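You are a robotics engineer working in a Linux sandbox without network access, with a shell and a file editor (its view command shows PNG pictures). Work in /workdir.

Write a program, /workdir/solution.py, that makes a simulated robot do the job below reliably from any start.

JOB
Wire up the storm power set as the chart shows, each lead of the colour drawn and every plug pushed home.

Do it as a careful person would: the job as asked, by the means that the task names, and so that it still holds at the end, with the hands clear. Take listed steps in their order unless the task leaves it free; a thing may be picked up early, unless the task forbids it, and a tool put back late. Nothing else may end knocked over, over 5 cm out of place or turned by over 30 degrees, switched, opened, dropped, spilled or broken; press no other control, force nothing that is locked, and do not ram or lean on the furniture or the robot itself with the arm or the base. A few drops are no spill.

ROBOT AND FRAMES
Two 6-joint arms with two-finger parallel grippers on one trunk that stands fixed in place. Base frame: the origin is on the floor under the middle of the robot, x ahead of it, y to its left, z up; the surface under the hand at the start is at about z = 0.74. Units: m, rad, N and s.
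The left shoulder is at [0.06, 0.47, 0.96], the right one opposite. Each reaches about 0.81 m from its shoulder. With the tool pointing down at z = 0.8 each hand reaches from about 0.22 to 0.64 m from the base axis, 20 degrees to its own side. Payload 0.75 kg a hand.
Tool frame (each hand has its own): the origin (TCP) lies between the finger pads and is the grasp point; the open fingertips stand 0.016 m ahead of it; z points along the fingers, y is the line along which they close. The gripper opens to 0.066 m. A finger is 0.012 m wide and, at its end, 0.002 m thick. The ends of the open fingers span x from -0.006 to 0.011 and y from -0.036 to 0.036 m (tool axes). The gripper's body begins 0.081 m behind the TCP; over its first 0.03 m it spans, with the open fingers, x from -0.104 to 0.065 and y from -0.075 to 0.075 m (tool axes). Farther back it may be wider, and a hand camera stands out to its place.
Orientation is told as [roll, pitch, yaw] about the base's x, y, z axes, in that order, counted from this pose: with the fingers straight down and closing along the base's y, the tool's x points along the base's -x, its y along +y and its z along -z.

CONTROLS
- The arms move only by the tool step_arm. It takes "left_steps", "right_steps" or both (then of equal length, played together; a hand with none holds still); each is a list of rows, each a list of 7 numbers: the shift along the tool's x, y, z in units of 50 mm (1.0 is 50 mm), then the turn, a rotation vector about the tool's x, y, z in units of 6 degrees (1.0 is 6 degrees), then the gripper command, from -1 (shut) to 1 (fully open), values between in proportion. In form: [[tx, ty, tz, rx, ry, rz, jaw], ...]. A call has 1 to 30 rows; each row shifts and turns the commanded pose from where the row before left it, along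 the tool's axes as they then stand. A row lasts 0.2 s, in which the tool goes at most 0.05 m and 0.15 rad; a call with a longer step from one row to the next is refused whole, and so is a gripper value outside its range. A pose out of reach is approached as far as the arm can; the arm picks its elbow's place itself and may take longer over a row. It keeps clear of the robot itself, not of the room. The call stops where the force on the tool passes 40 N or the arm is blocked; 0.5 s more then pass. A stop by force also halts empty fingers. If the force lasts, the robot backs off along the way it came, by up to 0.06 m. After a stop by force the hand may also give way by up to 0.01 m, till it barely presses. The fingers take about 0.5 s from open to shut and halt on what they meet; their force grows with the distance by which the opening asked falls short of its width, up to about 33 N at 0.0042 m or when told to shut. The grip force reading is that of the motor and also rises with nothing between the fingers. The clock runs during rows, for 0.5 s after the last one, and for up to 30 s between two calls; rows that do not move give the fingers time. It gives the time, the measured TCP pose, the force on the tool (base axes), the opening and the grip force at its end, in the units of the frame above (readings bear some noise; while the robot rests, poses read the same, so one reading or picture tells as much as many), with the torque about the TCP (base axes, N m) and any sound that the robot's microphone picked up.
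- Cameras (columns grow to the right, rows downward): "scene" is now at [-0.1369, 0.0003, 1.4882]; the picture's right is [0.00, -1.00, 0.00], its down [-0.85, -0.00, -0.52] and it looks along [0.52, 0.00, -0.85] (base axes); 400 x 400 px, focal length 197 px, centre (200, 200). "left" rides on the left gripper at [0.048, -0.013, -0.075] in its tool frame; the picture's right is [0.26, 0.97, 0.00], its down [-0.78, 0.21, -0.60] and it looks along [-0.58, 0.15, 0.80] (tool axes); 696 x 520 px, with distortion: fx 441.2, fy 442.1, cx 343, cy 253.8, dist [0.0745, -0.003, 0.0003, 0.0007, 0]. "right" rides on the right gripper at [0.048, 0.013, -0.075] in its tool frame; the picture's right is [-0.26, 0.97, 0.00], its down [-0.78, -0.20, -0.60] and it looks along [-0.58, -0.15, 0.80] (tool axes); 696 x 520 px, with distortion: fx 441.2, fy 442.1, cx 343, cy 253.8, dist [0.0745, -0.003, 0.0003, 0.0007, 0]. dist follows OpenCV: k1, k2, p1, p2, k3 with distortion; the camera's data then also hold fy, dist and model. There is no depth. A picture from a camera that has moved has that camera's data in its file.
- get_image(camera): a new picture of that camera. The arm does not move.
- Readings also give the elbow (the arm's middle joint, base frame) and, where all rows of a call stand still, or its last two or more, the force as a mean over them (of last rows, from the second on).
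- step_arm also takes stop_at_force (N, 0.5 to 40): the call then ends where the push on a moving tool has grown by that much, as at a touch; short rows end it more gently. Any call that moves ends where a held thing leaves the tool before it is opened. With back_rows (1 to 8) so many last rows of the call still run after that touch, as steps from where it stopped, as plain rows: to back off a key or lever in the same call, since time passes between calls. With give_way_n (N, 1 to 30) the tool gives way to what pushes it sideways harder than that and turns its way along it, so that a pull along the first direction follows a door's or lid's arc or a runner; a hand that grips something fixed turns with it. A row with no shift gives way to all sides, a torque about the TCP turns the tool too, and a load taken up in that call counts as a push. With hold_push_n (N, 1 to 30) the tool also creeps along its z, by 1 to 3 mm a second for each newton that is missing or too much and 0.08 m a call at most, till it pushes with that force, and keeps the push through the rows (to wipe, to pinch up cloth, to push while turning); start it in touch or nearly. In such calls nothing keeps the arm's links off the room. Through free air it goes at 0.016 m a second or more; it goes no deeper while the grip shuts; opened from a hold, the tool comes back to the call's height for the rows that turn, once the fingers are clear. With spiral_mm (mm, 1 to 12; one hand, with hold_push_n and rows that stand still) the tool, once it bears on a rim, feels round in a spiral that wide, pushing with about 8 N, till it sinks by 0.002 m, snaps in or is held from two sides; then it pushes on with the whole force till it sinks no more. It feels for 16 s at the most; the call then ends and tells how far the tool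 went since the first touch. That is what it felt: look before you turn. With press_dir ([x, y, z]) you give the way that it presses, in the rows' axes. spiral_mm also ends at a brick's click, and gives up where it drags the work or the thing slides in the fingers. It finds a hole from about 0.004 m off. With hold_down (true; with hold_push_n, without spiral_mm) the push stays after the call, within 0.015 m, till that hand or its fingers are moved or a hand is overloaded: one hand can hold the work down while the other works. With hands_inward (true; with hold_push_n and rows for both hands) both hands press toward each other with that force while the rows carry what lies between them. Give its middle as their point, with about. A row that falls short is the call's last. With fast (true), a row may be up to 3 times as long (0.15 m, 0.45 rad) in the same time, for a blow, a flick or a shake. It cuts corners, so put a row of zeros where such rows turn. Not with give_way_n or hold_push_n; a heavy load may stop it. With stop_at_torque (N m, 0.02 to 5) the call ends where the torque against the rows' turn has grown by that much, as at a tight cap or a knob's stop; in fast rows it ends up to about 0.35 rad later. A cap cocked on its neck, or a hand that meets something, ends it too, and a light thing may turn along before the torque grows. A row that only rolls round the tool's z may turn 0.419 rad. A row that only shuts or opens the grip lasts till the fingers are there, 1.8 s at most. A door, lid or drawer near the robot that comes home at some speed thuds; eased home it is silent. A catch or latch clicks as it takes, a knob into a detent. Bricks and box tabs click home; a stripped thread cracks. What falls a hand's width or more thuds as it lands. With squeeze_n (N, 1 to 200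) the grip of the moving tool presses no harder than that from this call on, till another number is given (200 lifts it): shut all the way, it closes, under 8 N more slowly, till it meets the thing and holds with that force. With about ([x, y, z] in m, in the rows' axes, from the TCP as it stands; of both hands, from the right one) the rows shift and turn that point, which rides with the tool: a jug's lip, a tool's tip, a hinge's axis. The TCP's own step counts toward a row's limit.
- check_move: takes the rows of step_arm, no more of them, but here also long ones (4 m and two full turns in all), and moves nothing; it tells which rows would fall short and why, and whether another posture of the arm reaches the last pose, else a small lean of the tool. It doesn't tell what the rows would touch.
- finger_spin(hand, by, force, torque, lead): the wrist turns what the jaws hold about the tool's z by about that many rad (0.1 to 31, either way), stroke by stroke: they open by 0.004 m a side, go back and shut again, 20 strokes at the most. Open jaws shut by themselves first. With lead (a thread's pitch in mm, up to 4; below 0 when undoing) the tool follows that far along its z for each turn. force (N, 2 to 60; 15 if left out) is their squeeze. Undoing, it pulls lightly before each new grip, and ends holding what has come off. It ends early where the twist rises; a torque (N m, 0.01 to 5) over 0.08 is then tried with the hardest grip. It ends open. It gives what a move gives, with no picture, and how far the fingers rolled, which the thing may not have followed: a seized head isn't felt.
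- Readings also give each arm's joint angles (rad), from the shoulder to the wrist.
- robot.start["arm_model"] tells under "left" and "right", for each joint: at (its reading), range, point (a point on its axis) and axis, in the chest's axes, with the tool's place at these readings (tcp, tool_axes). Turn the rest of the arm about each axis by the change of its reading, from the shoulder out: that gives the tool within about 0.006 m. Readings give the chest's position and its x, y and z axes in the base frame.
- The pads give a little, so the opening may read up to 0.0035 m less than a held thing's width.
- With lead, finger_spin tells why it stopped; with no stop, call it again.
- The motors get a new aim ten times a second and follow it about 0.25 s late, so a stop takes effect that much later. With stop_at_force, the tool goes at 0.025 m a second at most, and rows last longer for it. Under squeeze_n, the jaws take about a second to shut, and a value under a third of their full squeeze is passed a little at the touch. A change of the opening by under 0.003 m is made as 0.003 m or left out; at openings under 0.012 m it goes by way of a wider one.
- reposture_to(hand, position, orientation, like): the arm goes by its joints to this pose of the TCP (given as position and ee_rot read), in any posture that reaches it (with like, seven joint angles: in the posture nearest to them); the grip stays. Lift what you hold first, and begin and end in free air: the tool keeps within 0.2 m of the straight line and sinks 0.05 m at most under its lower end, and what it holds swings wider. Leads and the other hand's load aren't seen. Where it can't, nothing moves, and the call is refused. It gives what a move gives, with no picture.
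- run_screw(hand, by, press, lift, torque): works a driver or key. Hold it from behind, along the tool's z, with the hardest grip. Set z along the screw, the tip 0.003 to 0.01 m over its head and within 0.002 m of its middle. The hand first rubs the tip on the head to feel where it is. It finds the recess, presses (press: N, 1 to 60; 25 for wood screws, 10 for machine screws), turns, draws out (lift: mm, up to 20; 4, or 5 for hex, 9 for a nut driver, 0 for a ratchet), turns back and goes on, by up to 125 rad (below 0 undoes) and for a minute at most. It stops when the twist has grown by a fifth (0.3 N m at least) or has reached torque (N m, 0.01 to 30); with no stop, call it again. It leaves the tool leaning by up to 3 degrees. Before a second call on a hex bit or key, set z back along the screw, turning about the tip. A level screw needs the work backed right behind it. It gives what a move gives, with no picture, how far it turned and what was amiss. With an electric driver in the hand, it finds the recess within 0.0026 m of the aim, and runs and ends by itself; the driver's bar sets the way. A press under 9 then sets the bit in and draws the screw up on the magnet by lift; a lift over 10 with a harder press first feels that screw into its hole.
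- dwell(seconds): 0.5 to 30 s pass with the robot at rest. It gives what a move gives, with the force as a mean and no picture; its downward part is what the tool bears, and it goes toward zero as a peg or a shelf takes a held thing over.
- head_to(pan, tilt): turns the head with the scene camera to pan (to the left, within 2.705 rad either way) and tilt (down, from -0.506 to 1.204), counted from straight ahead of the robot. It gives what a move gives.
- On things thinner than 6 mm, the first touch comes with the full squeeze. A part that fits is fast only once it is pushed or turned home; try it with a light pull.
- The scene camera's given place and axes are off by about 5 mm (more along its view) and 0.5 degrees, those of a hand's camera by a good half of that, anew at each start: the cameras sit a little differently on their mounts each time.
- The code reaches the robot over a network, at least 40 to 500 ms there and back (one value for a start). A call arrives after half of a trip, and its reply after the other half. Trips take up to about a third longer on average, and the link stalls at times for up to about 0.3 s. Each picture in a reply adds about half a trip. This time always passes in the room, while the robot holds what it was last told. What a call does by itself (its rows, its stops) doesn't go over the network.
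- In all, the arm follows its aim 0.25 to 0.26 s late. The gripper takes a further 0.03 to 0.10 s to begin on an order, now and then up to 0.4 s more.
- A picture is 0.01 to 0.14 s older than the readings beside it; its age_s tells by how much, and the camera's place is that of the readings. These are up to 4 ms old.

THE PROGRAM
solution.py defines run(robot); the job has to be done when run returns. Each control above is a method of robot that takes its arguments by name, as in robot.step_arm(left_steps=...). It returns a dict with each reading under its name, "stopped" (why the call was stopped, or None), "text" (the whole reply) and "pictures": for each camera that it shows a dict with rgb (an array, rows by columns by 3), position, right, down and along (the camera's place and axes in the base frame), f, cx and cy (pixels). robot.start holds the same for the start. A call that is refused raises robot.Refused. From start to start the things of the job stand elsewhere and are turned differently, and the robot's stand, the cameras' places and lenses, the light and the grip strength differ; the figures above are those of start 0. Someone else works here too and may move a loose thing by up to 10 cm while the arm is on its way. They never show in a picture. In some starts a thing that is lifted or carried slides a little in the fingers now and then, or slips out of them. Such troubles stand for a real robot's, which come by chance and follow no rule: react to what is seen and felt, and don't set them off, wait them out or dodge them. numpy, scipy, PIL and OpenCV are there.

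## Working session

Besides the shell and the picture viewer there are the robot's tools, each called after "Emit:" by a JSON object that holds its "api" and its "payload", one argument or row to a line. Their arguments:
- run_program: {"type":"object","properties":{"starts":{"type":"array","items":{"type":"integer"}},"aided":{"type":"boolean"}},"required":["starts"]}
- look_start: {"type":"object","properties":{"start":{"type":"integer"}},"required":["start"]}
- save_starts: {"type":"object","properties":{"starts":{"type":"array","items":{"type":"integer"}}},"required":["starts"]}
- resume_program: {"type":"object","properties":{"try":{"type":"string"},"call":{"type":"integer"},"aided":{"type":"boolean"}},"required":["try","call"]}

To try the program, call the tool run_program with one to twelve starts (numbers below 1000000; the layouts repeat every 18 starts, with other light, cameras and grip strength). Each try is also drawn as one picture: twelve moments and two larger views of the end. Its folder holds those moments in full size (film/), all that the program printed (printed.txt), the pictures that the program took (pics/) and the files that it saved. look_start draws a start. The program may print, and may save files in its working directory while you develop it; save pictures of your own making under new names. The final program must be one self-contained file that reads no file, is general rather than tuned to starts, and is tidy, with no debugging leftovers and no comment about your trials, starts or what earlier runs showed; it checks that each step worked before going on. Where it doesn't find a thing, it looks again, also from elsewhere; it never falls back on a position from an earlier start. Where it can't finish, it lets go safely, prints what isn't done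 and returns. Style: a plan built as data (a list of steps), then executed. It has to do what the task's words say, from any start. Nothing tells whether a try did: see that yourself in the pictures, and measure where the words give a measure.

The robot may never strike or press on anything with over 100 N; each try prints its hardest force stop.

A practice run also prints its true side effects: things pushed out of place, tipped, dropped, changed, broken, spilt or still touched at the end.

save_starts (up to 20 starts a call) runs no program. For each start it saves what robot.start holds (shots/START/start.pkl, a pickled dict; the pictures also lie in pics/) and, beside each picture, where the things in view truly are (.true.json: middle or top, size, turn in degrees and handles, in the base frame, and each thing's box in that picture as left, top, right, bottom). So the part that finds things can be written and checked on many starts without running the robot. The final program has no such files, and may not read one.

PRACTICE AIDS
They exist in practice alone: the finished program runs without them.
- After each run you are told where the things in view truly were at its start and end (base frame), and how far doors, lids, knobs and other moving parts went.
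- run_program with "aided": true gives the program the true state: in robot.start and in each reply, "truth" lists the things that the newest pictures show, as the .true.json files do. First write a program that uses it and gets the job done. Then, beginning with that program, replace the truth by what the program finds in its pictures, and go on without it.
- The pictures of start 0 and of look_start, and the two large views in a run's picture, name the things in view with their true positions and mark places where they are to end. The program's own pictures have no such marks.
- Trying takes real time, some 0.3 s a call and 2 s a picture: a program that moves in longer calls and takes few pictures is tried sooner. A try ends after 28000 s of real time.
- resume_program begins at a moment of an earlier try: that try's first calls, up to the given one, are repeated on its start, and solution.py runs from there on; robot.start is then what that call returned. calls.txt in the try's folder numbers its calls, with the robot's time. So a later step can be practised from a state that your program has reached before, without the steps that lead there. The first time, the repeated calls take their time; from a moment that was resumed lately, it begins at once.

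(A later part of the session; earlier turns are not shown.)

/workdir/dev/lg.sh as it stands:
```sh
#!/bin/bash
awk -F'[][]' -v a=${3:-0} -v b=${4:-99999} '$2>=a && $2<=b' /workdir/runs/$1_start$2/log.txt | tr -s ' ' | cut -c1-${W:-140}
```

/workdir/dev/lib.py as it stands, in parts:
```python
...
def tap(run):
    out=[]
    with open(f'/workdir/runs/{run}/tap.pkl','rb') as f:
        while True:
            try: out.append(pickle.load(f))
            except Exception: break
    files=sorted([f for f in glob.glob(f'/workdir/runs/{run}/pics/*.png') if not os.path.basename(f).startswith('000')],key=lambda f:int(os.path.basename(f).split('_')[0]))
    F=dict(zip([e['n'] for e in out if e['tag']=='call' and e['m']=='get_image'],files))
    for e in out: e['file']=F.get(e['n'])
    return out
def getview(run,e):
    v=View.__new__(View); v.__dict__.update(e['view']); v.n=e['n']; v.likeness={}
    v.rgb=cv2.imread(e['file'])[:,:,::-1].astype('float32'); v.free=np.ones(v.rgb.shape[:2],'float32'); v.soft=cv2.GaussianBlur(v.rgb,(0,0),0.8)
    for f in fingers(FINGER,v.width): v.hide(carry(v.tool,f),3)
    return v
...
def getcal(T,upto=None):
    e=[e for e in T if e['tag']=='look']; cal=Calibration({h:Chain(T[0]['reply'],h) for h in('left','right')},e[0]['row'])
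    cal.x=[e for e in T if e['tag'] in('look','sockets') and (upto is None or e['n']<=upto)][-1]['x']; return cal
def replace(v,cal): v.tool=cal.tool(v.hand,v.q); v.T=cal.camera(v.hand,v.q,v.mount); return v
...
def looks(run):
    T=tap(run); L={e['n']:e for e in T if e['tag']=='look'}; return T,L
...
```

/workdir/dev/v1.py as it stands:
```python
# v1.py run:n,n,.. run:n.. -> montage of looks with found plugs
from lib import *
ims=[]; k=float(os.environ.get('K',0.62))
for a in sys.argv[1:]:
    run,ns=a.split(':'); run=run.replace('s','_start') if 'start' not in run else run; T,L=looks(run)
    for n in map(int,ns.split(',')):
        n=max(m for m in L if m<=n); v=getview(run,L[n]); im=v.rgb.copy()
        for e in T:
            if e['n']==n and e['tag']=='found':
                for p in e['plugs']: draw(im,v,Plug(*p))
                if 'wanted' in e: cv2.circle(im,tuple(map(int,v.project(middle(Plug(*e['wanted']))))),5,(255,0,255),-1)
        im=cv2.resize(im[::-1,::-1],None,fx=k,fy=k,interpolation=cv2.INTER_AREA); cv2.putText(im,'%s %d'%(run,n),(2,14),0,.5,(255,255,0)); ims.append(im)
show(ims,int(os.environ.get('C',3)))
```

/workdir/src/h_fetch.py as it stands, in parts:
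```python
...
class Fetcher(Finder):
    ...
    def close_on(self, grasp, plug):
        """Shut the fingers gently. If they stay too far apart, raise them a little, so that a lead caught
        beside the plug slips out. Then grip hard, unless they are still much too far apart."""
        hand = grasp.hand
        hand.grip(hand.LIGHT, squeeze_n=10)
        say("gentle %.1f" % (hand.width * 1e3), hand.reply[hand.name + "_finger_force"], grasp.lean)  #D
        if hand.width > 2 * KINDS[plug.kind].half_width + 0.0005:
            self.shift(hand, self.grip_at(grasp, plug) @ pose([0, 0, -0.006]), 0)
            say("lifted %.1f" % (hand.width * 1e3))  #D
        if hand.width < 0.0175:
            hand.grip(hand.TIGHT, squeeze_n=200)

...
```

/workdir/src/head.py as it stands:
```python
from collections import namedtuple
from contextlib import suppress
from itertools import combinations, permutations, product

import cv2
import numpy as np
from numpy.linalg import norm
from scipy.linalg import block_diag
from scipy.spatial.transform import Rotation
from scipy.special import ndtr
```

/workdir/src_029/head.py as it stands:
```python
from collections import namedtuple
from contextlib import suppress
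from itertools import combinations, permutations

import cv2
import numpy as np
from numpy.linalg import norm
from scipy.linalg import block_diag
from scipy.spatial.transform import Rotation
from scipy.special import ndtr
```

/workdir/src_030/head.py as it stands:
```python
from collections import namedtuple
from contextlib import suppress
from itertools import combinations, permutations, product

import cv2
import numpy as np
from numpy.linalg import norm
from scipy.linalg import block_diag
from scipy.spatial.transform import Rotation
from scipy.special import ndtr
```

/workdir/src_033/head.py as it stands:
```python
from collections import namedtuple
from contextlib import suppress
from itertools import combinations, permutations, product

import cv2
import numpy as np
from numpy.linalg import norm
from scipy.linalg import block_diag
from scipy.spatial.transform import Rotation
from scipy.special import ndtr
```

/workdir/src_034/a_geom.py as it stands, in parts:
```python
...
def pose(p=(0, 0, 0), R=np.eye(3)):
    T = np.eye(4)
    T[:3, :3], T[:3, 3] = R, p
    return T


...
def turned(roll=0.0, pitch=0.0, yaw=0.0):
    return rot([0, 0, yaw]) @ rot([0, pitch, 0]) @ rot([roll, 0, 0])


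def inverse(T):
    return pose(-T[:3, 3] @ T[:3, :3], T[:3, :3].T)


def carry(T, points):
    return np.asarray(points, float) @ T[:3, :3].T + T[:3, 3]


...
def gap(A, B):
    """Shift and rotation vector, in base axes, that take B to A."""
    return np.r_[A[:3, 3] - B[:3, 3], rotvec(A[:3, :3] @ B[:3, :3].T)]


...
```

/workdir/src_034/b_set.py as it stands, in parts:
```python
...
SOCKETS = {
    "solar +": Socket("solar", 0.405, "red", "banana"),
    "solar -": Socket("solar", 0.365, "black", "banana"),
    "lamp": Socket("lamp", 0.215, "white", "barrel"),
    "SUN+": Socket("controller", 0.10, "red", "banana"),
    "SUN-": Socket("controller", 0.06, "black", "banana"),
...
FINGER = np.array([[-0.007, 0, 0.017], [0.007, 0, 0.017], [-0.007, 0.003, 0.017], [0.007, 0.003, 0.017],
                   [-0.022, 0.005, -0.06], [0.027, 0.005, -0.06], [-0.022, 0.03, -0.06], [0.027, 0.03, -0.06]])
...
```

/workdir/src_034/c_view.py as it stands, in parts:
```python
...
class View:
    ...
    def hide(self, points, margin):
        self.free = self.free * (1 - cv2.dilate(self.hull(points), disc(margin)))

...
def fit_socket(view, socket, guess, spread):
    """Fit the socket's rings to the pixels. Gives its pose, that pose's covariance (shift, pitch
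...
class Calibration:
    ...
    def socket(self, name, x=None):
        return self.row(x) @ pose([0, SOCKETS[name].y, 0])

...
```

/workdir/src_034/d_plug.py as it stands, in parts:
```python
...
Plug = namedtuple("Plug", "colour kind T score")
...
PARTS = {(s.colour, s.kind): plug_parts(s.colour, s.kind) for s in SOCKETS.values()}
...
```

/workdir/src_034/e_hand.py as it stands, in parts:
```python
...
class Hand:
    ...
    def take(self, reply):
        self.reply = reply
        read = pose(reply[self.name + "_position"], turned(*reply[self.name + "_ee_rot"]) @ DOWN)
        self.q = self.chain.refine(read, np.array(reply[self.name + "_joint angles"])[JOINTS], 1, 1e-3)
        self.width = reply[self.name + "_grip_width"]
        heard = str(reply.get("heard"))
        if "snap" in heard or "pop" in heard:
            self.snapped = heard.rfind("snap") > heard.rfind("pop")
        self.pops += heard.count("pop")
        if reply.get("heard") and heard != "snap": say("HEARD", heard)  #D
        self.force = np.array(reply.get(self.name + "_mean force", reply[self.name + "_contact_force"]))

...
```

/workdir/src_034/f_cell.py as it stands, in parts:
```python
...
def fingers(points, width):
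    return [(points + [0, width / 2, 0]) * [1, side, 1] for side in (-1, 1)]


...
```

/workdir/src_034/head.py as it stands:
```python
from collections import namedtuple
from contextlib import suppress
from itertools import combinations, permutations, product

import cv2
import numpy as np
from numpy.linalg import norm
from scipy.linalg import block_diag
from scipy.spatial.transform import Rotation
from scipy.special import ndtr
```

View /workdir/v/a.png

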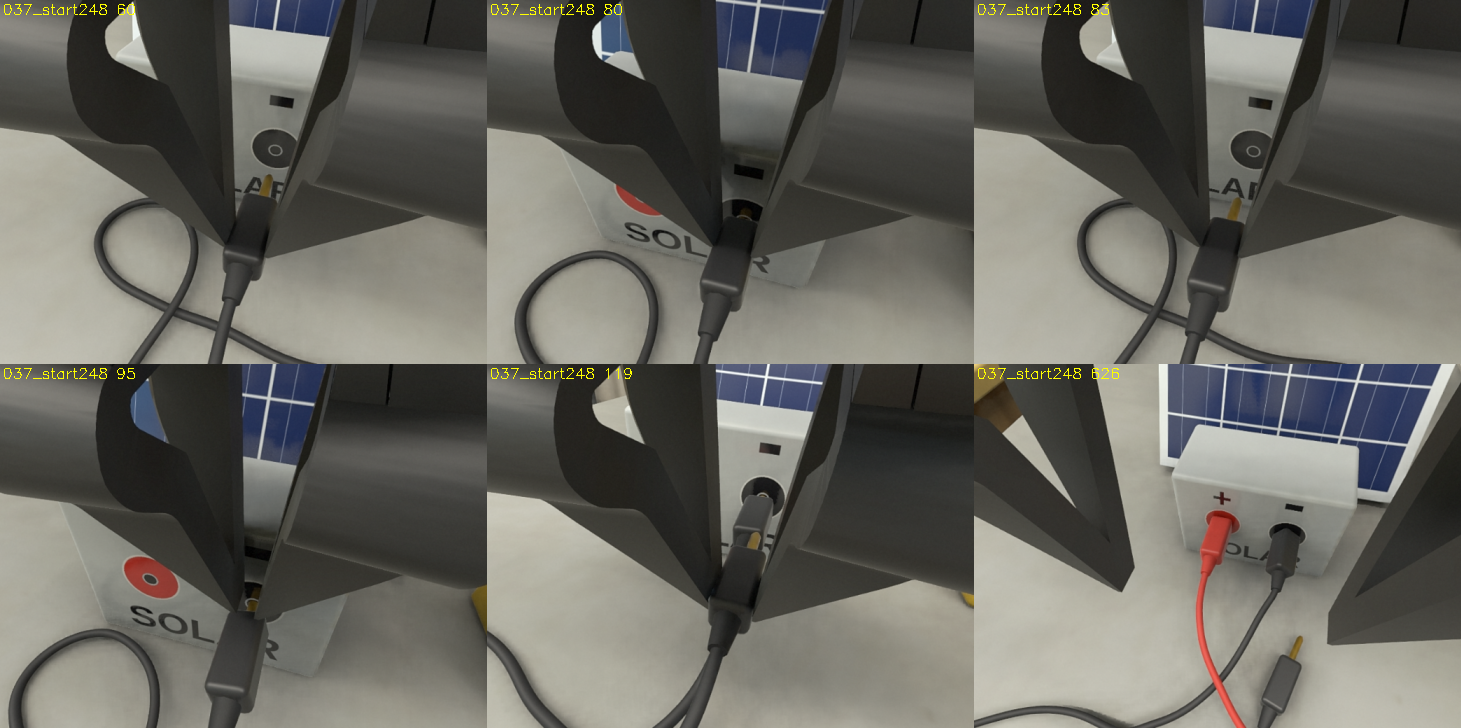

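```bash
cd /workdir/dev; cat > t91.py <<'E'
from lib import *
import sys
run=sys.argv[1].replace('s','_start'); a,b=int(sys.argv[2]),int(sys.argv[3]); hand=sys.argv[4]; col=sys.argv[5]
for e in tap(run):
    if e['tag']=='call' and a<=e['n']<=b:
        r=e['reply']
        if e['m']=='get_image':
            print(e['n'],'img',[(t['centre'],t.get('yaw'),t.get('tilt')) for t in r.get('truth',[]) if t['name']==col+' plug' and t['centre'][2]>0.755])
        else: print(e['n'],r.get('clock'),r.get(hand+'_position'),r.get(hand+'_grip_width'),r.get(hand+'_finger_force'),r.get(hand+'_contact_force'),r.get('heard'),r.get('stopped'))
E
python3 t91.py 037s248 58 124 left black; grep -n "HEARD\|STOP\|stopped" ../runs/037_start248/log.txt; python3 t91.py 037s248 120 300 left black | grep -v "None None" | grep -v "img \[\]"
```

```text
58 img [([0.489, 0.264, 0.779], -90.0, 91)]
59 160.8 [0.4941, 0.2642, 0.8005] 0.0119 29.2 [-5.4, 2.1, 0.8] None None
60 img [([0.5, 0.264, 0.781], -91.0, 90)]
61 162.4 [0.5013, 0.265, 0.8001] 0.0119 29.1 [-2.8, 1.4, 0.3] None None
62 163.5 [0.5078, 0.2653, 0.8005] 0.0119 29.1 [-5.5, 2.5, 0.3] None None
63 164.7 [0.5123, 0.2667, 0.8018] 0.0119 29.2 [-7.7, 2.7, 0.7] None None
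64 166.0 [0.5135, 0.2657, 0.8007] 0.0119 29.5 [-8.1, 2.1, 1.7] None None
65 167.2 [0.515, 0.2652, 0.8001] 0.0119 29.5 [-6.9, 1.9, -0.3] None None
66 168.5 [0.5173, 0.2648, 0.8001] 0.0119 29.3 [-9.9, 2.6, 2.5] None None
67 169.7 [0.518, 0.2649, 0.8001] 0.0119 29.8 [-11.3, 4.3, 2.1] None None
68 171.0 [0.5209, 0.2646, 0.8004] 0.0119 29.2 [-8.4, 0.8, 0.1] None None
69 172.2 [0.5225, 0.2648, 0.8002] 0.0119 29.8 [-13.0, -0.1, 0.3] None None
70 173.5 [0.5234, 0.2646, 0.8002] 0.0119 29.0 [-17.8, 1.1, -1.3] None None
71 174.7 [0.5242, 0.2648, 0.8005] 0.0119 29.4 [-21.5, 2.3, 0.2] None None
72 175.9 [0.5246, 0.2648, 0.8007] 0.0119 29.6 [-25.4, 0.9, -0.4] None None
73 177.2 [0.5258, 0.2648, 0.8009] 0.0119 29.4 [-27.7, 0.3, -0.9] None None
74 178.4 [0.5267, 0.2649, 0.8012] 0.0119 29.5 [-26.3, -0.5, -0.5] None None
75 179.7 [0.5278, 0.2648, 0.801] 0.0119 29.5 [-27.4, 2.1, 2.1] None None
76 180.9 [0.5282, 0.2648, 0.8011] 0.0119 29.0 [-26.7, -0.1, -1.6] None None
77 182.2 [0.5282, 0.265, 0.8013] 0.0119 29.4 [-25.7, -1.5, -1.0] None None
78 183.4 [0.5298, 0.2646, 0.8013] 0.0119 29.4 [-27.8, 2.6, -0.4] None None
79 184.8 [0.5336, 0.2648, 0.8023] 0.0119 29.5 [-24.2, -3.1, -2.7] None None
80 img [([0.53, 0.265, 0.781], -90.0, 87)]
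81 186.9 [0.4832, 0.2652, 0.8009] 0.0119 29.4 [5.8, -3.0, -2.3] None None
82 188.2 [0.4932, 0.2657, 0.8016] 0.0119 29.0 [-6.1, 2.2, 0.9] None None
83 img [([0.49, 0.266, 0.78], -90.0, 85)]
84 190.6 [0.5099, 0.2642, 0.8053] 0.0119 29.1 [-5.4, 2.1, 1.3] None None
85 191.9 [0.5156, 0.2646, 0.804] 0.0119 29.7 [-5.8, 2.7, 0.7] None None
86 193.1 [0.5199, 0.2659, 0.805] 0.0119 29.0 [-8.2, 3.3, 2.1] None None
87 194.4 [0.5208, 0.2651, 0.8029] 0.0119 28.3 [-6.7, 1.9, 0.3] None None
88 195.6 [0.524, 0.2649, 0.8031] 0.0119 29.1 [-8.8, 1.7, -1.0] None None
89 196.9 [0.5283, 0.2648, 0.8031] 0.0119 28.8 [-10.7, 2.1, 0.4] None None
90 198.1 [0.5297, 0.2649, 0.8034] 0.0119 29.3 [-18.0, 2.1, 2.1] None None
91 199.4 [0.5298, 0.2649, 0.8033] 0.0119 29.3 [-21.5, 1.6, 2.0] None None
92 200.6 [0.53, 0.2649, 0.8033] 0.0119 29.2 [-22.0, 1.5, 3.1] None None
93 201.8 [0.5316, 0.265, 0.8033] 0.0119 28.9 [-22.9, -0.5, 1.4] None None
94 203.5 [0.5372, 0.2651, 0.8058] 0.0057 0.1 [-3.2, 1.0, 3.4] None stopped in row 3 (left hand): the held thing left the tool; the commanded pose is now the measured one
95 img [([0.527, 0.264, 0.779], -89.0, 92)]
96 205.6 [0.4908, 0.2657, 0.8008] 0.0059 0.2 [6.1, -3.4, -1.7] None None
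97 207.5 [0.4903, 0.266, 0.8009] 0.0249 0.1 [-2.5, 1.8, 0.7] None None
98 209.5 [0.4749, 0.2664, 0.8778] 0.0249 0.0 [1.5, 0.4, -2.3] None None
99 212.6 [0.2681, 0.5297, 0.9862] 0.0249 0.1 [4.6, 0.3, 1.1] None None
100 213.4 [0.2679, 0.5294, 0.9861] 0.0249 0.0 [-0.6, -1.4, -0.9] None None
101 218.3 [0.4532, 0.0851, 0.8315] 0.0656 0.1 [-5.0, 4.7, 1.6] None None
102 img []
103 224.2 [0.2744, 0.0523, 0.9281] 0.0656 0.0 [3.7, -5.4, -0.4] None None
104 img [([0.527, 0.264, 0.779], -89.0, 93)]
105 232.0 [0.462, 0.1475, 0.8339] 0.0656 0.0 [0.9, -0.3, 2.4] None None
106 img []
107 236.0 [0.4619, 0.1485, 0.8312] 0.0286 0.0 [1.6, -1.4, 0.7] None None
108 237.4 [0.4616, 0.1342, 0.793] 0.0286 0.1 [-4.9, 2.9, 1.9] None None
109 238.7 [0.4596, 0.1288, 0.7816] 0.0286 0.0 [-4.8, 3.0, 2.2] None None
110 239.9 [0.4598, 0.1268, 0.7734] 0.0286 0.0 [-5.0, 2.6, 1.4] None None
111 241.6 [0.4605, 0.1221, 0.7586] 0.0286 0.8 [-6.3, 4.9, 3.4] None None
112 244.0 [0.4619, 0.12, 0.7584] 0.0123 9.2 [-4.4, 2.1, 3.2] None None
113 245.4 [0.4619, 0.1199, 0.7584] 0.0119 28.2 [-4.1, 2.6, 3.1] None None
114 247.3 [0.4621, 0.15, 0.8324] 0.0119 28.3 [5.8, -4.0, -3.2] None None
115 img [([0.461, 0.142, 0.821], 162.0, 90)]
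116 252.5 [0.4551, 0.2651, 0.8322] 0.0119 28.3 [6.2, -3.1, -2.5] None None
117 253.9 [0.4679, 0.2656, 0.7935] 0.0119 28.6 [-7.6, 2.6, 3.9] None None
118 255.2 [0.4756, 0.2615, 0.7906] 0.0119 28.4 [-15.8, 3.8, 6.7] None None
119 img [([0.527, 0.265, 0.778], -91.0, 95), ([0.483, 0.262, 0.779], -90.0, 94)]
120 258.3 [0.4808, 0.2597, 0.7842] 0.0119 28.1 [-22.4, 2.8, 3.0] None None
121 259.8 [0.4434, 0.2602, 0.8388] 0.0119 28.3 [5.4, -3.3, -1.8] None None
122 261.3 [0.4527, 0.2584, 0.798] 0.0119 28.4 [-3.4, 2.1, 1.8] None None
123 262.5 [0.4511, 0.2568, 0.7839] 0.0119 28.6 [-1.6, 0.9, 2.8] None None
124 263.8 [0.4516, 0.2576, 0.7744] 0.0119 28.6 [-3.3, 1.7, 2.2] None None
129 img [([0.529, 0.265, 0.78], -90.0, 90)]
131 img [([0.529, 0.265, 0.78], -90.0, 90)]
141 img [([0.529, 0.265, 0.78], -90.0, 91), ([0.445, 0.256, 0.821], -106.0, 90)]
145 img [([0.529, 0.266, 0.78], -93.0, 90), ([0.484, 0.262, 0.778], -91.0, 89)]
147 img [([0.529, 0.266, 0.78], -92.0, 90), ([0.491, 0.26, 0.775], -91.0, 87)]
148 304.5 [0.4896, 0.259, 0.7875] 0.0119 28.7 [-24.9, 0.3, 1.9] snap None
159 img [([0.534, 0.265, 0.78], -90.0, 90)]
161 img [([0.534, 0.265, 0.78], -90.0, 90)]
171 img [([0.534, 0.265, 0.78], -90.0, 90), ([0.442, 0.259, 0.82], -105.0, 90)]
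175 img [([0.534, 0.265, 0.779], -88.0, 93), ([0.48, 0.264, 0.776], -90.0, 88)]
177 img [([0.534, 0.265, 0.779], -90.0, 91), ([0.49, 0.262, 0.776], -90.0, 88)]
188 img [([0.534, 0.265, 0.78], -91.0, 90)]
190 img [([0.534, 0.265, 0.78], -91.0, 90)]
192 img [([0.534, 0.265, 0.78], -91.0, 90)]
202 389.6 [0.4272, 0.362, 0.7835] 0.0033 4.4 [5.4, -7.2, 0.8] None stopped in row 12 (left hand): the held thing left the tool; the commanded pose is now the measured one
208 img [([0.533, 0.265, 0.78], -91.0, 90)]
210 img [([0.533, 0.265, 0.78], -91.0, 90)]
212 img [([0.533, 0.265, 0.78], -91.0, 90)]
214 img [([0.533, 0.265, 0.78], -91.0, 90)]
225 img [([0.533, 0.265, 0.78], -91.0, 90), ([0.453, 0.257, 0.82], -131.0, 90)]
229 img [([0.533, 0.266, 0.781], -93.0, 89), ([0.484, 0.265, 0.777], -90.0, 89)]
231 img [([0.534, 0.265, 0.78], -89.0, 91), ([0.49, 0.261, 0.775], -90.0, 88)]
242 img [([0.534, 0.265, 0.78], -90.0, 90)]
244 img [([0.534, 0.265, 0.78], -90.0, 90)]
246 img [([0.534, 0.265, 0.78], -90.0, 90)]
248 img [([0.534, 0.265, 0.78], -90.0, 90)]
259 img [([0.534, 0.265, 0.78], -90.0, 90), ([0.447, 0.257, 0.822], -106.0, 91)]
263 img [([0.534, 0.266, 0.781], -93.0, 89), ([0.485, 0.264, 0.777], -90.0, 89)]
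265 img [([0.534, 0.265, 0.78], -90.0, 91), ([0.49, 0.262, 0.776], -90.0, 88)]
291 img [([0.534, 0.265, 0.78], -91.0, 90)]
299 563.6 [0.5277, 0.3047, 0.7924] 0.0119 28.1 [-15.1, -0.7, -0.8] snap None
```

```bash
cd /workdir; W=170 dev/lg.sh 037 250 60 190
```

```text
[61] near left [0.35 0. 0. ] banana 0.90 moved 3 turn 0.29 [-151.49 237.44 -31.86] -137.0
[63] near left [0.35 0. 0. ] banana 0.90 moved 1 turn 0.00 [-151.94 237.18 -32.81] -137.0
[63] crowded False 0 0.0 0.0
[68] lower [-1.12 0.62 -0.87] [-0.3 1.7 7.1]
[68] down [-1.12 0.62 -0.87 -0.72 6.12 -2.59] [-0.3 1.7 7.1]
[69] gentle 12.3 8.5 0
[70] width 12.0 ['banana'] 30.3
[72] held 0.71 [0.07 0.31 1.41] [ 1.27 -1.35 -0.01] w 12.0
[72] for solar - cost 0.00 roll 0.00
[74] at -42.0 [-42.44 0.68 0.5 ] [-4.4 2.4 2.1]
[76] held 0.78 [ 1.18 -0.76 -1.33] [ 1.86 0.37 -0.38] w 12.0
[76] socket 0.98 [ 6.11 0.63 -5.63] [1.04 0.21 0.56]
[76] at -29.0 [-33.25 -0.85 4.98] [-4.7 3.1 1.6]
[78] held 0.78 [-0.27 -0.55 0.15] [ 2.17 0.48 -0.36] w 12.0
[78] socket 0.87 [ 2.28 0.95 -1.7 ] [0.54 0.13 0.3 ]
[78] at -17.0 [-17.92 -3.67 2.57] [-5.3 2.4 1.9]
[79] at -10.0 [-9.87 0.3 -0.53] [-4.5 1.8 2.4]
[80] at -4.0 [-8.13 -0.28 -1.7 ] [-10.7 2.6 3.4]
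[80] enter [-8.13 -0.28 -2.2 ] [0. 0.]
[81] push 2 [-7.74 -1.04 -4.65] [ 0.4 1.43 -0.2 ] [-20.28 3.77 5.32] False
[82] push 5 [-7.56 -0.84 -4.68] [0.52 1.35 0.26] [-22.18 2.67 4.76] False
[83] push 8 [-7.41 -1.05 -4.91] [0.41 1.31 0.22] [-22.89 1.56 5.98] False
[83] MISSED solar -
[86] held 0.77 [-0.29 0.94 0.18] [ 2.31 -0.16 0.59] w 12.0
[86] socket 0.98 [ 5.87 1.19 -4.95] [0.99 0.22 0.59]
[86] at -17.0 [-21.36 -0.53 8.44] [-0.6 1.1 -3.4]
[87] at -10.0 [-9.67 2.07 1.69] [-5.4 2.6 1.5]
[88] at -4.0 [-5.66 0.98 0.46] [-12.8 2.4 4.9]
[88] enter [-5.66 0.98 -1.24] [0. 0.]
[89] push 2 [-6.12 -0.09 -3.37] [0.33 1.11 0.33] [-16.32 4.08 4.89] False
[90] push 5 [-5.7 -0.68 -4.27] [0.27 1.33 0.08] [-18.87 4.16 3.9 ] False
[91] push 8 [-5.42 -0.59 -4.3 ] [0.25 1.36 0.07] [-21.2 3.72 3.72] False
[91] MISSED solar -
[94] held 0.78 [ 0.32 0.04 -0.32] [ 2.11 -0.01 0.53] w 12.0
[94] socket 0.98 [ 6.32 1.11 -5.86] [0.86 0.19 0.49]
[94] at -17.0 [-21.92 -1.49 5.6 ] [-4.1 2.3 0.9]
[95] at -10.0 [-10.02 1.67 -1.32] [-5.7 2.6 1.5]
[96] at -4.0 [-6.19 0.62 -2.33] [-8.8 3.8 1.7]
[96] enter [-6.19 0.62 -1.63] [ 0. -0.]
[97] push 2 [-5.45 0.36 -3.96] [0.43 1.13 0.52] [-19.06 4.18 5.47] False
[98] push 5 [-5.37 0.27 -4.1 ] [0.44 1.24 0.65] [-19.42 3.44 5.37] False
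[99] push 8 [-5.4 0.21 -4.24] [0.33 1.37 0.62] [-22.33 4.66 4.69] False
[99] MISSED solar -
[102] held 0.77 [ 0.05 -0.02 0.25] [ 1.86 -0.32 0.64] w 12.0
[102] socket 0.98 [ 6.78 1.35 -5.84] [0.8 0.19 0.48]
[102] socket 0.98 [ 7.05 1.42 -6.01] [0.8 0.19 0.48]
[102] socket 0.98 [ 6.5 1.28 -5.67] [0.8 0.19 0.48]
[102] at -17.0 [-21.92 -3.46 9.82] [-1. 1.4 -3.3]
[103] at -10.0 [-8.86 -0.76 0.25] [-4.4 3.1 1.7]
[104] at -4.0 [-6.29 -1.07 -2.34] [-9.8 2.9 1.5]
[104] enter [-6.29 0.23 -2.84] [-0. 0.]
[105] push 2 [-5.86 -0.77 -4.88] [ 0.44 1.33 -0.02] [-17.83 4.25 4.42] False
[106] push 5 [-5.64 -0.64 -4.96] [0.23 1.37 0.31] [-19.78 2.1 4.14] False
[107] push 8 [-5.64 -0.67 -4.98] [0.28 1.4 0.1 ] [-22.93 3.97 4.67] False
[107] MISSED solar -
[110] held 0.77 [-0.21 0.23 0.09] [ 2.02 -0.12 0.64] w 12.0
[110] socket 0.98 [ 4.91 0.94 -4.68] [1.08 0.23 0.66]
[110] at -17.0 [-19.97 0.24 8.1 ] [ 0.2 -0.1 -3.7]
[111] at -10.0 [-10.41 0.69 -0.12] [-5.2 2. 1.1]
[112] at -4.0 [-4.89 0.5 -1.05] [-6.9 2.6 2. ]
[112] enter [-4.89 -0.8 -1.55] [0. 0.]
[113] push 2 [-4.57 -1.37 -3.3 ] [0.2 0.76 0.04] [-14.61 2.89 3.63] False
[114] push 5 [-4.49 -1.1 -3.31] [0.32 0.76 0.33] [-13.65 -0.15 2.2 ] False
[115] push 8 [-4.44 -1.19 -3.26] [0.43 0.71 0.13] [-17.33 1.51 1.48] False
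[115] MISSED solar -
[118] held 0.79 [ 0.05 -0.35 -0.26] [2.13 0.08 0.45] w 12.0
[118] socket 0.98 [ 6.3 0.96 -6.03] [0.88 0.2 0.51]
[118] at -17.0 [-22.81 -1.66 5.63] [-4.7 1.2 1.1]
[119] at -10.0 [-10.93 1.63 1.08] [-5.2 2.6 1.1]
[120] at -4.0 [-6.23 0.39 0.2 ] [-8.6 2. 1.8]
[120] enter [-6.23 0.39 -0.3 ] [0. 0.]
[121] push 2 [-5.65 -0.87 -3.34] [ 0.3 0.86 -0.33] [-16.55 4.22 4.04] False
[122] push 5 [-5.6 -0.92 -3.82] [ 0.21 1.08 -0.23] [-18.3 2.73 4.64] False
[123] push 8 [-5.55 -0.91 -3.89] [ 0.16 1.2 -0.07] [-21.6 3.71 4.24] False
[123] MISSED solar -
[124] TROUBLE the plug doesn't go into solar -
[125] lay down [-110. 360. -33.5] 0.0 (0.35, 0, 0.0)
[130] lower [ 1.41 -1.21 -0.3 ] [-3.9 2.4 1.2]
[132] choose [('0.93 0.6', 'banana', array([-74., 213.]), 'solar -'), ('0.80 0.7', 'banana', array([-110., 360.]), 'SUN-')]
[132] ===== solar -
[134] near left [0.35 0.2 0. ] banana 0.84 moved 16 turn 0.35 [-81.18 227.15 -34.44] -82.0
[136] near left [0.35 0. 0. ] banana 0.89 moved 2 turn 0.00 [-80.97 228.46 -33.3 ] -82.0
[136] crowded False 0 0.0 0.0
[141] lower [-0.34 0.42 0.61] [-4.8 2.8 2.8]
[141] down [-0.34 0.42 0.61 -2.29 0.77 2.07] [-4.8 2.8 2.8]
[142] gentle 12.3 10.1 0
[143] width 12.0 ['banana'] 29.8
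[145] held 0.78 [-1.68 0.86 -0.91] [ 1.47 -0.56 0.92] w 12.0
[145] for solar - cost 0.00 roll 0.00
[147] at -42.0 [-41.41 -0.31 -0.2 ] [-4.1 2.6 1.1]
[149] held 0.73 [ 0.51 -0.68 -0.77] [ 1.89 -0.33 0.51] w 12.0
[149] socket 0.96 [ 0.8 -0.2 -2.76] [1.84 0.37 1.03]
[149] at -29.0 [-29.4 1.23 3.2 ] [-4.2 2.2 1.3]
[151] held 0.76 [ 0.05 -0.08 0.23] [1.65 0.41 0.6 ] w 12.0
[151] socket 0.98 [ 5.83 1.35 -3.46] [0.86 0.2 0.51]
[151] at -17.0 [-23.58 -1.92 4.5 ] [-5. 1.8 2.1]
[152] at -10.0 [-10.42 -1.67 0.82] [-4.5 2.2 1.3]
[153] at -4.0 [-6.4 -1.58 -1.03] [-10.5 3.3 2.3]
[153] enter [-6.4 -1.58 -1.53] [0. 0.]
[154] push 2 [-5.93 -2.12 -3.1 ] [-0.01 1.1 0.02] [-18.07 3.47 5.21] False
[155] push 5 [-5.69 -1.82 -3.26] [0.16 1.04 0.32] [-19.15 1.49 4.16] False
[156] push 8 [-5.81 -1.98 -3.29] [0.21 1.07 0.05] [-21.61 2.24 3.98] False
[156] MISSED solar -
[159] held 0.75 [ 0.17 -0.11 -0.03] [ 1.73 -0.25 0.57] w 12.0
[159] socket 0.98 [ 6.43 1.2 -5.65] [0.82 0.19 0.5 ]
[159] at -17.0 [-22.51 -2.66 8.34] [-0.5 0.9 -3.9]
[160] at -10.0 [-7.33 1.3 0.75] [-5.9 2.7 1. ]
[161] at -4.0 [-6.05 1.58 -0.4 ] [-7.1 3.3 1.5]
[161] enter [-6.05 1.58 -2.1 ] [0. 0.]
[162] push 2 [-5.83 1.1 -3.83] [0.26 1.03 0.08] [-15.25 3.65 3.21] False
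[163] push 5 [-5.69 1.28 -4. ] [0.34 1.13 0.53] [-19.66 3.66 3.8 ] False
[164] push 8 [-5.51 1.29 -4.04] [0.35 1.2 0.53] [-19.46 3.02 4.4 ] False
[164] MISSED solar -
[167] held 0.76 [-0.18 0.03 0.06] [2.09 0.14 0.54] w 12.0
[167] socket 0.98 [ 4.74 0.65 -4.98] [1.03 0.23 0.62]
[167] at -17.0 [-21.6 0.21 5.02] [-5.4 2.8 2.4]
[168] at -10.0 [-10.84 0.87 -0.39] [-4.9 2.8 1.8]
[169] at -4.0 [-5.15 0.71 -0.81] [-5.5 2.4 1.4]
[169] enter [-5.15 0.71 -0.11] [ 0. -0.]
[170] push 2 [-4.15 0.04 -1.73] [0.25 0.84 0.06] [-12.77 3.46 3.39] False
[171] push 2 [-4.05 0.04 -1.93] [0.25 0.84 0.06] [-13.59 3.06 3.79] False
[172] push 5 [-3.98 0.06 -1.96] [0.32 0.81 0.21] [-16.84 3.07 3.8 ] False
[173] push 8 [-3.7 0.15 -2.18] [0.32 0.85 0.33] [-17.99 2.69 4.98] False
[173] MISSED solar -
[176] held 0.76 [ 0.08 -0.03 -0.04] [ 1.79 -0.12 0.4 ] w 12.0
[176] socket 0.98 [ 0.79 1. -2.7 ] [0.29 0.07 0.16]
[176] at -17.0 [-18.29 -4. 3.04] [-4.7 1.5 0.1]
[177] at -10.0 [-9.48 -1.19 1.29] [-5.3 2.4 0.8]
[178] at -4.0 [-3.61 -1.08 0.82] [-5.6 2.4 0.3]
[178] enter [-3.61 0.22 0.32] [-0. 0.]
[179] push 2 [0.66 0.78 0.84] [-0.26 0.07 -0.03] [-5.49 2.78 1.01] False
[180] push 2 [2.72 1.24 0.19] [-0.19 0.31 0.02] [-6.44 2.49 0.46] False
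[181] push 2 [3.76 1.44 0.13] [-0.19 0.38 0.03] [-8.41 3.04 1.22] False
[182] push 2 [7.24 1.41 0.11] [-0.13 0.39 0.12] [-8.55 3. 2.8 ] False
[183] push 2 [ 9.65 1.57 -0.05] [-0.06 0.5 0.18] [-12.62 4.25 4.26] False
[184] push 10 [11.48 0.84 -0.06] [ 0.05 0.37 -0.13] [-19.6 4.07 4.67] False
[185] push 15 [14.4 0.84 0.24] [-0.24 0.11 -0.08] [-16.05 2.01 1.66] True
[188] in solar -
[188] choose [('0.80 0.7', 'banana', array([-110., 360.]), 'SUN-')]
[188] ===== SUN-
[190] near left [0.35 0. 0. ] banana 0.85 moved 41 turn 0.47 [-90.7 395.81 -31.91] 27.0
```

```bash
cd /workdir/dev; rm -f ../v/a.png; K=0.7 C=3 python3 v1.py 037s250:76,78,86,149,167,176
cat > t92.py <<'E'
import re,glob,numpy as np,collections
S=[];F=collections.defaultdict(list);J=[]
for f in sorted(glob.glob('/workdir/runs/03[0347]_*/log.txt')):
    L=open(f).read().split('\n'); last=None; name=None; mx=0
    for l in L:
        m=re.match(r'\[(\d+)\]\s+socket (\S+) \[(.*?)\] \[(.*?)\]',l)
        if m and float(m[2])>0.8: S.append([float(m[2])]+list(map(float,m[3].split()))+list(map(float,m[4].split())))
        m=re.match(r'\[(\d+)\]\s+push (\d+) \[(.*?)\] \[(.*?)\] \[(.*?)\] (\w+)',l)
        if m: last=(int(m[2]),m[6],m[1]); mx=max(mx,int(m[2]))
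        if re.match(r'\[(\d+)\]\s+enter',l) or 'again' in l: mx=0
        m=re.match(r'\[(\d+)\]\s+in (.*)',l)
        if m: F[m[2]].append(mx)
        m=re.match(r'\[(\d+)\]\s+MISSED (.*)',l)
        if m and mx>=19: J.append((f.split('/')[-2],m[1],m[2],mx))
S=np.array(S)
for a,b in ((0,.13),(.13,.17),(.17,.25),(.25,.4),(.4,.7),(.7,3)):
    s=S[(S[:,4]>=a)&(S[:,4]<b)]; print(a,b,len(s),s[:,1:4].mean(0).round(2),s[:,1:4].std(0).round(2),np.abs(s[:,1]).max())
for k,v in F.items(): print(k,sorted(collections.Counter(v).items()))
for j in J: print(j)
E
python3 t92.py
```

```text
0 0.13 62 [-0.2  -0.12  0.14] [0.69 0.26 0.39] 2.21
0.13 0.17 208 [-0.26 -0.04  0.01] [0.92 0.31 0.64] 3.67
0.17 0.25 301 [-0.4   0.01  0.19] [0.93 0.33 0.62] 4.2
0.25 0.4 278 [-0.49  0.16  0.11] [1.58 0.44 0.95] 5.05
0.4 0.7 126 [-0.03  0.13  0.02] [1.82 0.51 0.96] 5.68
0.7 3 192 [ 0.55  0.12 -0.45] [2.51 0.66 1.56] 9.19
solar - [(15, 2), (19, 17), (23, 16), (26, 10), (29, 2)]
SUN- [(15, 13), (19, 24), (23, 12)]
solar + [(10, 1), (15, 3), (19, 23), (23, 20), (26, 1)]
SUN+ [(15, 10), (19, 35), (23, 2), (26, 1)]
LAMP [(15, 3), (19, 24), (23, 18), (26, 3), (29, 2)]
lamp [(11, 4), (14, 1), (15, 12), (17, 1), (19, 13), (23, 10), (26, 4), (29, 3)]
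battery + [(15, 5), (19, 20), (23, 19), (26, 2)]
BAT+ [(15, 6), (19, 32), (23, 10)]
battery - [(19, 15), (23, 22), (26, 5), (29, 4)]
BAT- [(19, 26), (23, 15), (26, 5)]
fan [(15, 6), (19, 25), (23, 12), (26, 3), (29, 2)]
FAN [(10, 1), (11, 3), (14, 1), (15, 10), (19, 25), (23, 5), (26, 3), (29, 1)]
('030_start124', '334', 'lamp', 29)
('030_start126', '407', 'fan', 32)
('030_start127', '274', 'LAMP', 32)
('030_start134', '194', 'battery +', 26)
('030_start134', '212', 'battery +', 26)
('033_start152', '76', 'solar -', 32)
('033_start152', '455', 'battery -', 32)
('033_start156', '277', 'lamp', 19)
('033_start156', '298', 'lamp', 32)
('034_start174', '416', 'LAMP', 32)
('037_start244', '557', 'battery -', 32)
('037_start248', '80', 'solar -', 32)
('037_start248', '95', 'solar -', 23)
('037_start250', '579', 'BAT-', 32)
```

View /workdir/v/a.png

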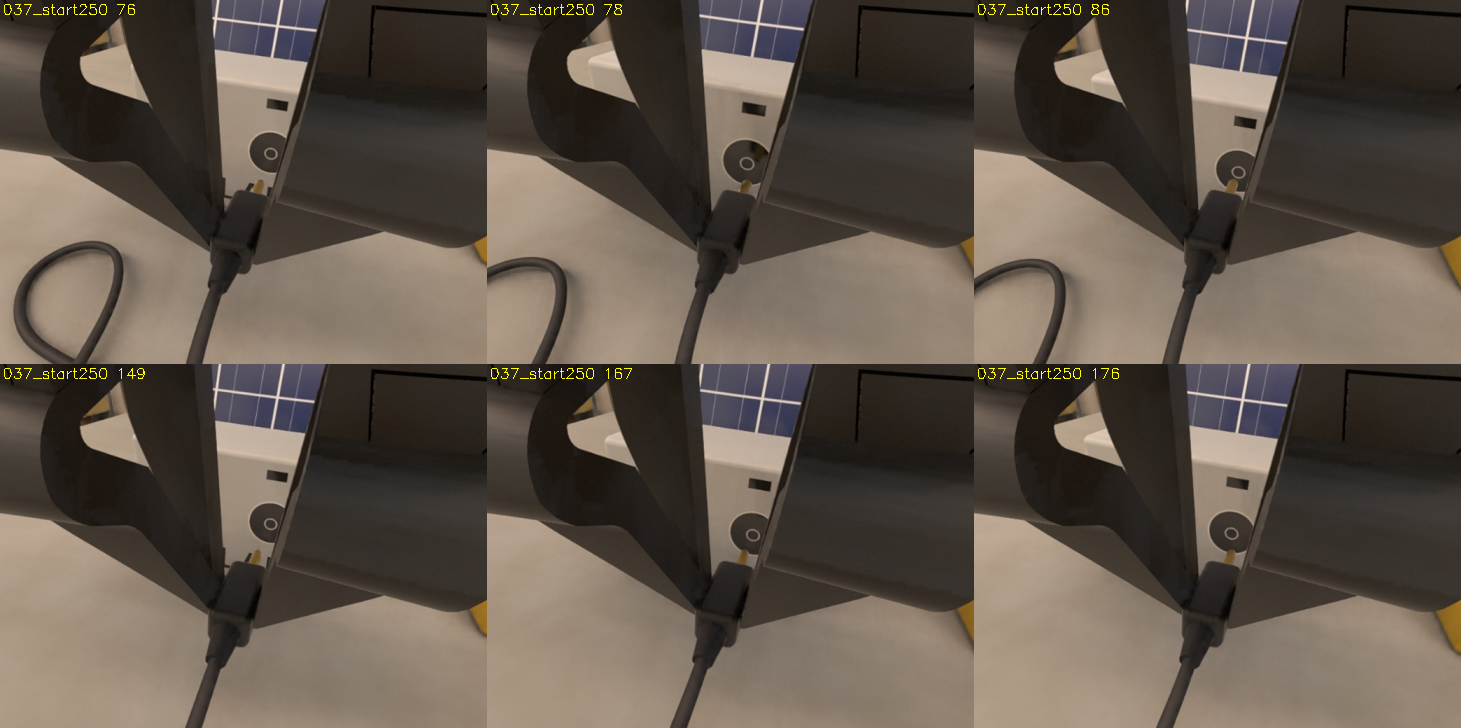

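```bash
cd /workdir/dev; cat > t93.py <<'E'
from lib import *
import lib
lib.say=lambda *a:None; lib.note=lambda *a,**k:None
def see(view,name,guess,sx):
    for y, z in ((0, 0), (0, -3), (0, 3), (3, 0), (-3, 0), (0, -6), (0, 6)):
        fit = fit_socket(view, SOCKETS[name], guess @ pose([0, 0.001 * y, 0.001 * z]), [sx,0.003,0.003] + [0.01] * 2)
        if fit and fit[2] > (0.9 if y or z else 0.8) and norm(gap(fit[0], guess)[:3]) < 0.009:
            return pose(fit[0][:3, 3], guess[:3, :3])
    return guess
SX=[0.003,0.0006,0.0003,0.00015]
out=[]
runs=sorted(glob.glob('/workdir/runs/03[47]_*'))[int(sys.argv[1])::2]
for f in runs:
    run=f.split('/')[-1]; T,L=looks(run); cal=getcal(T)
    held={e['n']:e for e in T if e['tag']=='held'}
    ins=[int(l[1:l.index(']')]) for l in open(f+'/log.txt') if re.match(r'\[\d+\]\s+in ',l)] if (re:=__import__('re')) else 0
    lined=[e for e in T if e['tag']=='lined']; pushes=[e for e in T if e['tag']=='push']
    for n in ins:
        li=[e for e in lined if e['n']<n][-1]; ps=[e for e in pushes if li['n']<e['n']<=n]
        if not ps or n-li['n']>25: continue
        tip=np.mean([p['tip'] for p in ps if p['tip'][0]>0.004][:4],0) if any(p['tip'][0]>0.004 for p in ps) else None
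        if tip is None: continue
        S=li['socket']@pose([0,*li['aside']],turned(li['roll'])); P=carry(S,tip)
        ns=[m for m in held if li['n']-7<=m<=li['n']]
        cal.x=L[ns[-1]]['x']; name=li['name']; res=[]
        for sx in SX:
            g=cal.socket(name)
            for m in ns:
                v=getview(run,L[m]); v.free[:]=1; h=Plug(*held[m]['held'])
                for finger in fingers(FINGER, v.width): v.hide(carry(v.tool, finger + [0, h.T[1, 3], 0]), 3)
                for part in PARTS[h[:2]]: v.hide(carry(v.tool @ h.T, part), 4)
                g=see(v,name,g,sx)
            res.append(carry(inverse(g),P)[1:]*1e3)
        res.append(carry(inverse(cal.socket(name)),P)[1:]*1e3)
        out.append((run,n,name,np.array(res)))
pickle.dump(out,open(f'/tmp/o{sys.argv[1]}.pkl','wb'))
E
(timeout 560 python3 t93.py 0 > /tmp/a0 2>&1 &) ; timeout 560 python3 t93.py 1 > /tmp/a1 2>&1; sleep 15; cat /tmp/a0 /tmp/a1; python3 - <<'E'
import pickle,numpy as np
o=pickle.load(open('/tmp/o0.pkl','rb'))+pickle.load(open('/tmp/o1.pkl','rb'))
R=np.array([x[3] for x in o]); print(len(R)); print(R.mean(0).round(2)); print(R.std(0).round(2)); print(np.percentile(np.abs(R-R.mean(0)),[95,100],axis=0).round(2))
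E
```

```text
282
[[0.04 0.36]
 [0.06 0.38]
 [0.09 0.45]
 [0.11 0.58]
 [0.12 0.57]]
[[0.35 0.38]
 [0.36 0.4 ]
 [0.36 0.39]
 [0.35 0.43]
 [0.56 0.93]]
[[[0.66 0.74]
  [0.66 0.77]
  [0.66 0.79]
  [0.66 0.88]
  [1.05 1.86]]

 [[2.54 1.59]
  [2.52 2.23]
  [2.5  1.57]
  [2.48 1.56]
  [2.47 4.24]]]
```

```bash
cd /workdir; for a in "030 124 334" "030 126 407" "030 127 274" "030 134 194" "033 152 76" "033 152 455" "033 156 298" "034 174 416" "037 244 557" "037 250 579"; do set -- $a; echo "== $a"; W=110 dev/lg.sh $1 $2 $(($3-13)) $(($3+22)) | grep -E "push (1[059]|2[0-9]|3)|held|MISSED| in |TROUBLE" | sed -E 's/\[ +/[/g; s/ +/ /g' | awk '/push/{printf "%s:%s,%s ", $3,$4,$10; next}{print ""; print}' | grep -v '^$' | tr -d '['; done 2>&1 | cut -c1-260
```

```text
== 030 124 334
322] held 0.65 5.27 0.4 -2.06] -0.52 1.31 2.79] w 12.0
10:11.82,-13.01 15:12.95,-18.83 19:13.36,-21.68 23:14.18,0.06] 26:15.21,-23.95 29:17.79,-24.31 
334] MISSED lamp
337] held 0.59 5.56 0.32 0.27] -0.89 -16.08 1.42] w 12.0
10:18.83,-5.67 
344] MISSED lamp
345] TROUBLE the plug doesn't go into lamp
== 030 126 407
10:7.77,] 15:8.01,] 19:8.15,-0.39] 23:8.9,] 26:9.11,-33.55 29:9.21,-34.09 26:9.98,-32.09 26:10.05,-31.47 26:10.44,-34.33 26:10.54,-31.89 32:11.22,-35.62 
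407] MISSED fan
410] held 0.64 -8.94 0.44 0.14] 0.46 3.47 -4.04] w 12.0
420] MISSED fan
423] held 0.66 2.18 0.31 3.65] -0.2 -8.95 -1.47] w 12.0
10:8.39,-10.18 
== 030 127 274
10:4.23,-15.39 15:4.22,-21.52 19:4.35,-25.57 23:4.4,-20.25 26:4.54,-27.09 29:4.63,-33.59 26:4.61,-25.78 26:4.61,-25.71 26:5.32,0.1 26:5.36,-30.96 32:5.52,-31.1 
274] MISSED LAMP
277] held 0.88 -1.97 -0.31 3.37] 2.14 -5.28 0.53] w 14.7
10:5.39,-20.75 15:6.09,-22.14 19:9.02,-18.21 
291] in LAMP
== 030 134 194
10:10.87,-15.23 15:11.45,-0.09] 19:13.31,-18.55 23:13.63,-31.74 26:13.59,0.32] 
194] MISSED battery +
197] held 0.80 -0.18 0.06 -0.22] 0. 0.15 -0.16] w 11.9
10:10.9,] 15:11.5,-19.04 19:13.84,-18.79 23:14.23,-31.09 26:14.19,-38.33 
212] MISSED battery +
213] TROUBLE the plug doesn't go into battery +
== 033 152 76
10:11.95,-11.84 15:14.95,-13.39 19:16.23,-24.79 23:16.36,-30.04 26:16.47,0.14] 29:16.78,-31.84 26:18.17,-28.21 26:18.43,] 26:18.54,-29. 26:19.24,] 32:19.74,-33.17 
76] MISSED solar -
79] held 0.68 -6.33 0.19 -0.08] 2.48 3.35 0.41] w 12.0
10:10.68,-16.18 15:11.59,-19.03 19:12.29,-24.76 23:13.6,] 26:17.18,-0.36] 
94] in solar -
== 033 152 455
10:10.91,-12.24 15:11.99,-14.7 19:12.12,-21.89 23:12.23,-26.58 26:12.36,-26.99 29:12.63,0. 26:12.92,] 26:13.01,] 26:13.1,-28.84 26:13.22,-29.19 32:13.53,-30.43 
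455] MISSED battery -
458] held 0.58 -1.36 -0.07 1.95] -1.67 -1.66 -2.42] w 12.0
458] TROUBLE the black plug doesn't sit well in the fingers
== 033 156 298
10:6.39,0.28] 15:6.69,-17.69 19:8.21,-18.17 23:8.8,-23.83 26:9.99,-26.93 29:10.61,-29.17 26:10.92,-28. 26:11.1,-28.76 26:11.19,-24.87 26:11.3,0.37] 32:11.59,0.39] 
298] MISSED lamp
299] TROUBLE the plug doesn't go into lamp
311] TROUBLE the white plug isn't where it was
315] TROUBLE the white plug isn't where it was
== 034 174 416
10:5.1,-15.53 15:5.12,-22.03 19:5.22,-26.33 23:5.32,-28.23 26:5.41,-27.49 29:5.42,-31.47 26:5.52,-29.32 26:5.62,-30.03 26:6.01,-0.24] 26:6.01,-25.42 32:6.22,-27.04 
416] MISSED LAMP
419] held 0.75 -1.06 0.11 2.75] -1.48 -6.04 0.01] w 14.9
10:5.6,-10.97 15:5.79,-15.27 19:6.54,-19.15 23:10.36,-17.57 
432] in LAMP
== 037 244 557
10:10.91,-16.99 15:11.31,-20.47 19:11.71,0.06] 23:12.2,-25.29 26:13.46,-27.37 29:14.17,-27.32 26:15.72,-27.26 26:16.16,-28.6 26:16.85,0.07] 26:17.35,0.15] 32:20.17,0.15] 
557] MISSED battery -
560] held 0.80 -9.99 0.07 -2.88] -1.09 5.42 0.3 ] w 12.1
10:11.73,-16.43 15:12.25,-16.76 19:12.86,-20.27 23:16.67,-0. 
573] in battery -
== 037 250 579
10:9.45,-16.49 15:9.75,-16.52 19:10.72,-19.93 23:11.02,-25.93 26:11.17,-30.77 29:11.66,-30.24 26:11.86,-28.85 26:12.06,-30.83 26:12.27,-33.11 26:12.37,-28.11 32:12.87,-36.71 
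579] MISSED BAT-
580] TROUBLE the right arm stopped: stopped in row 6 (right hand): the force on the tool passed its limit at 
```

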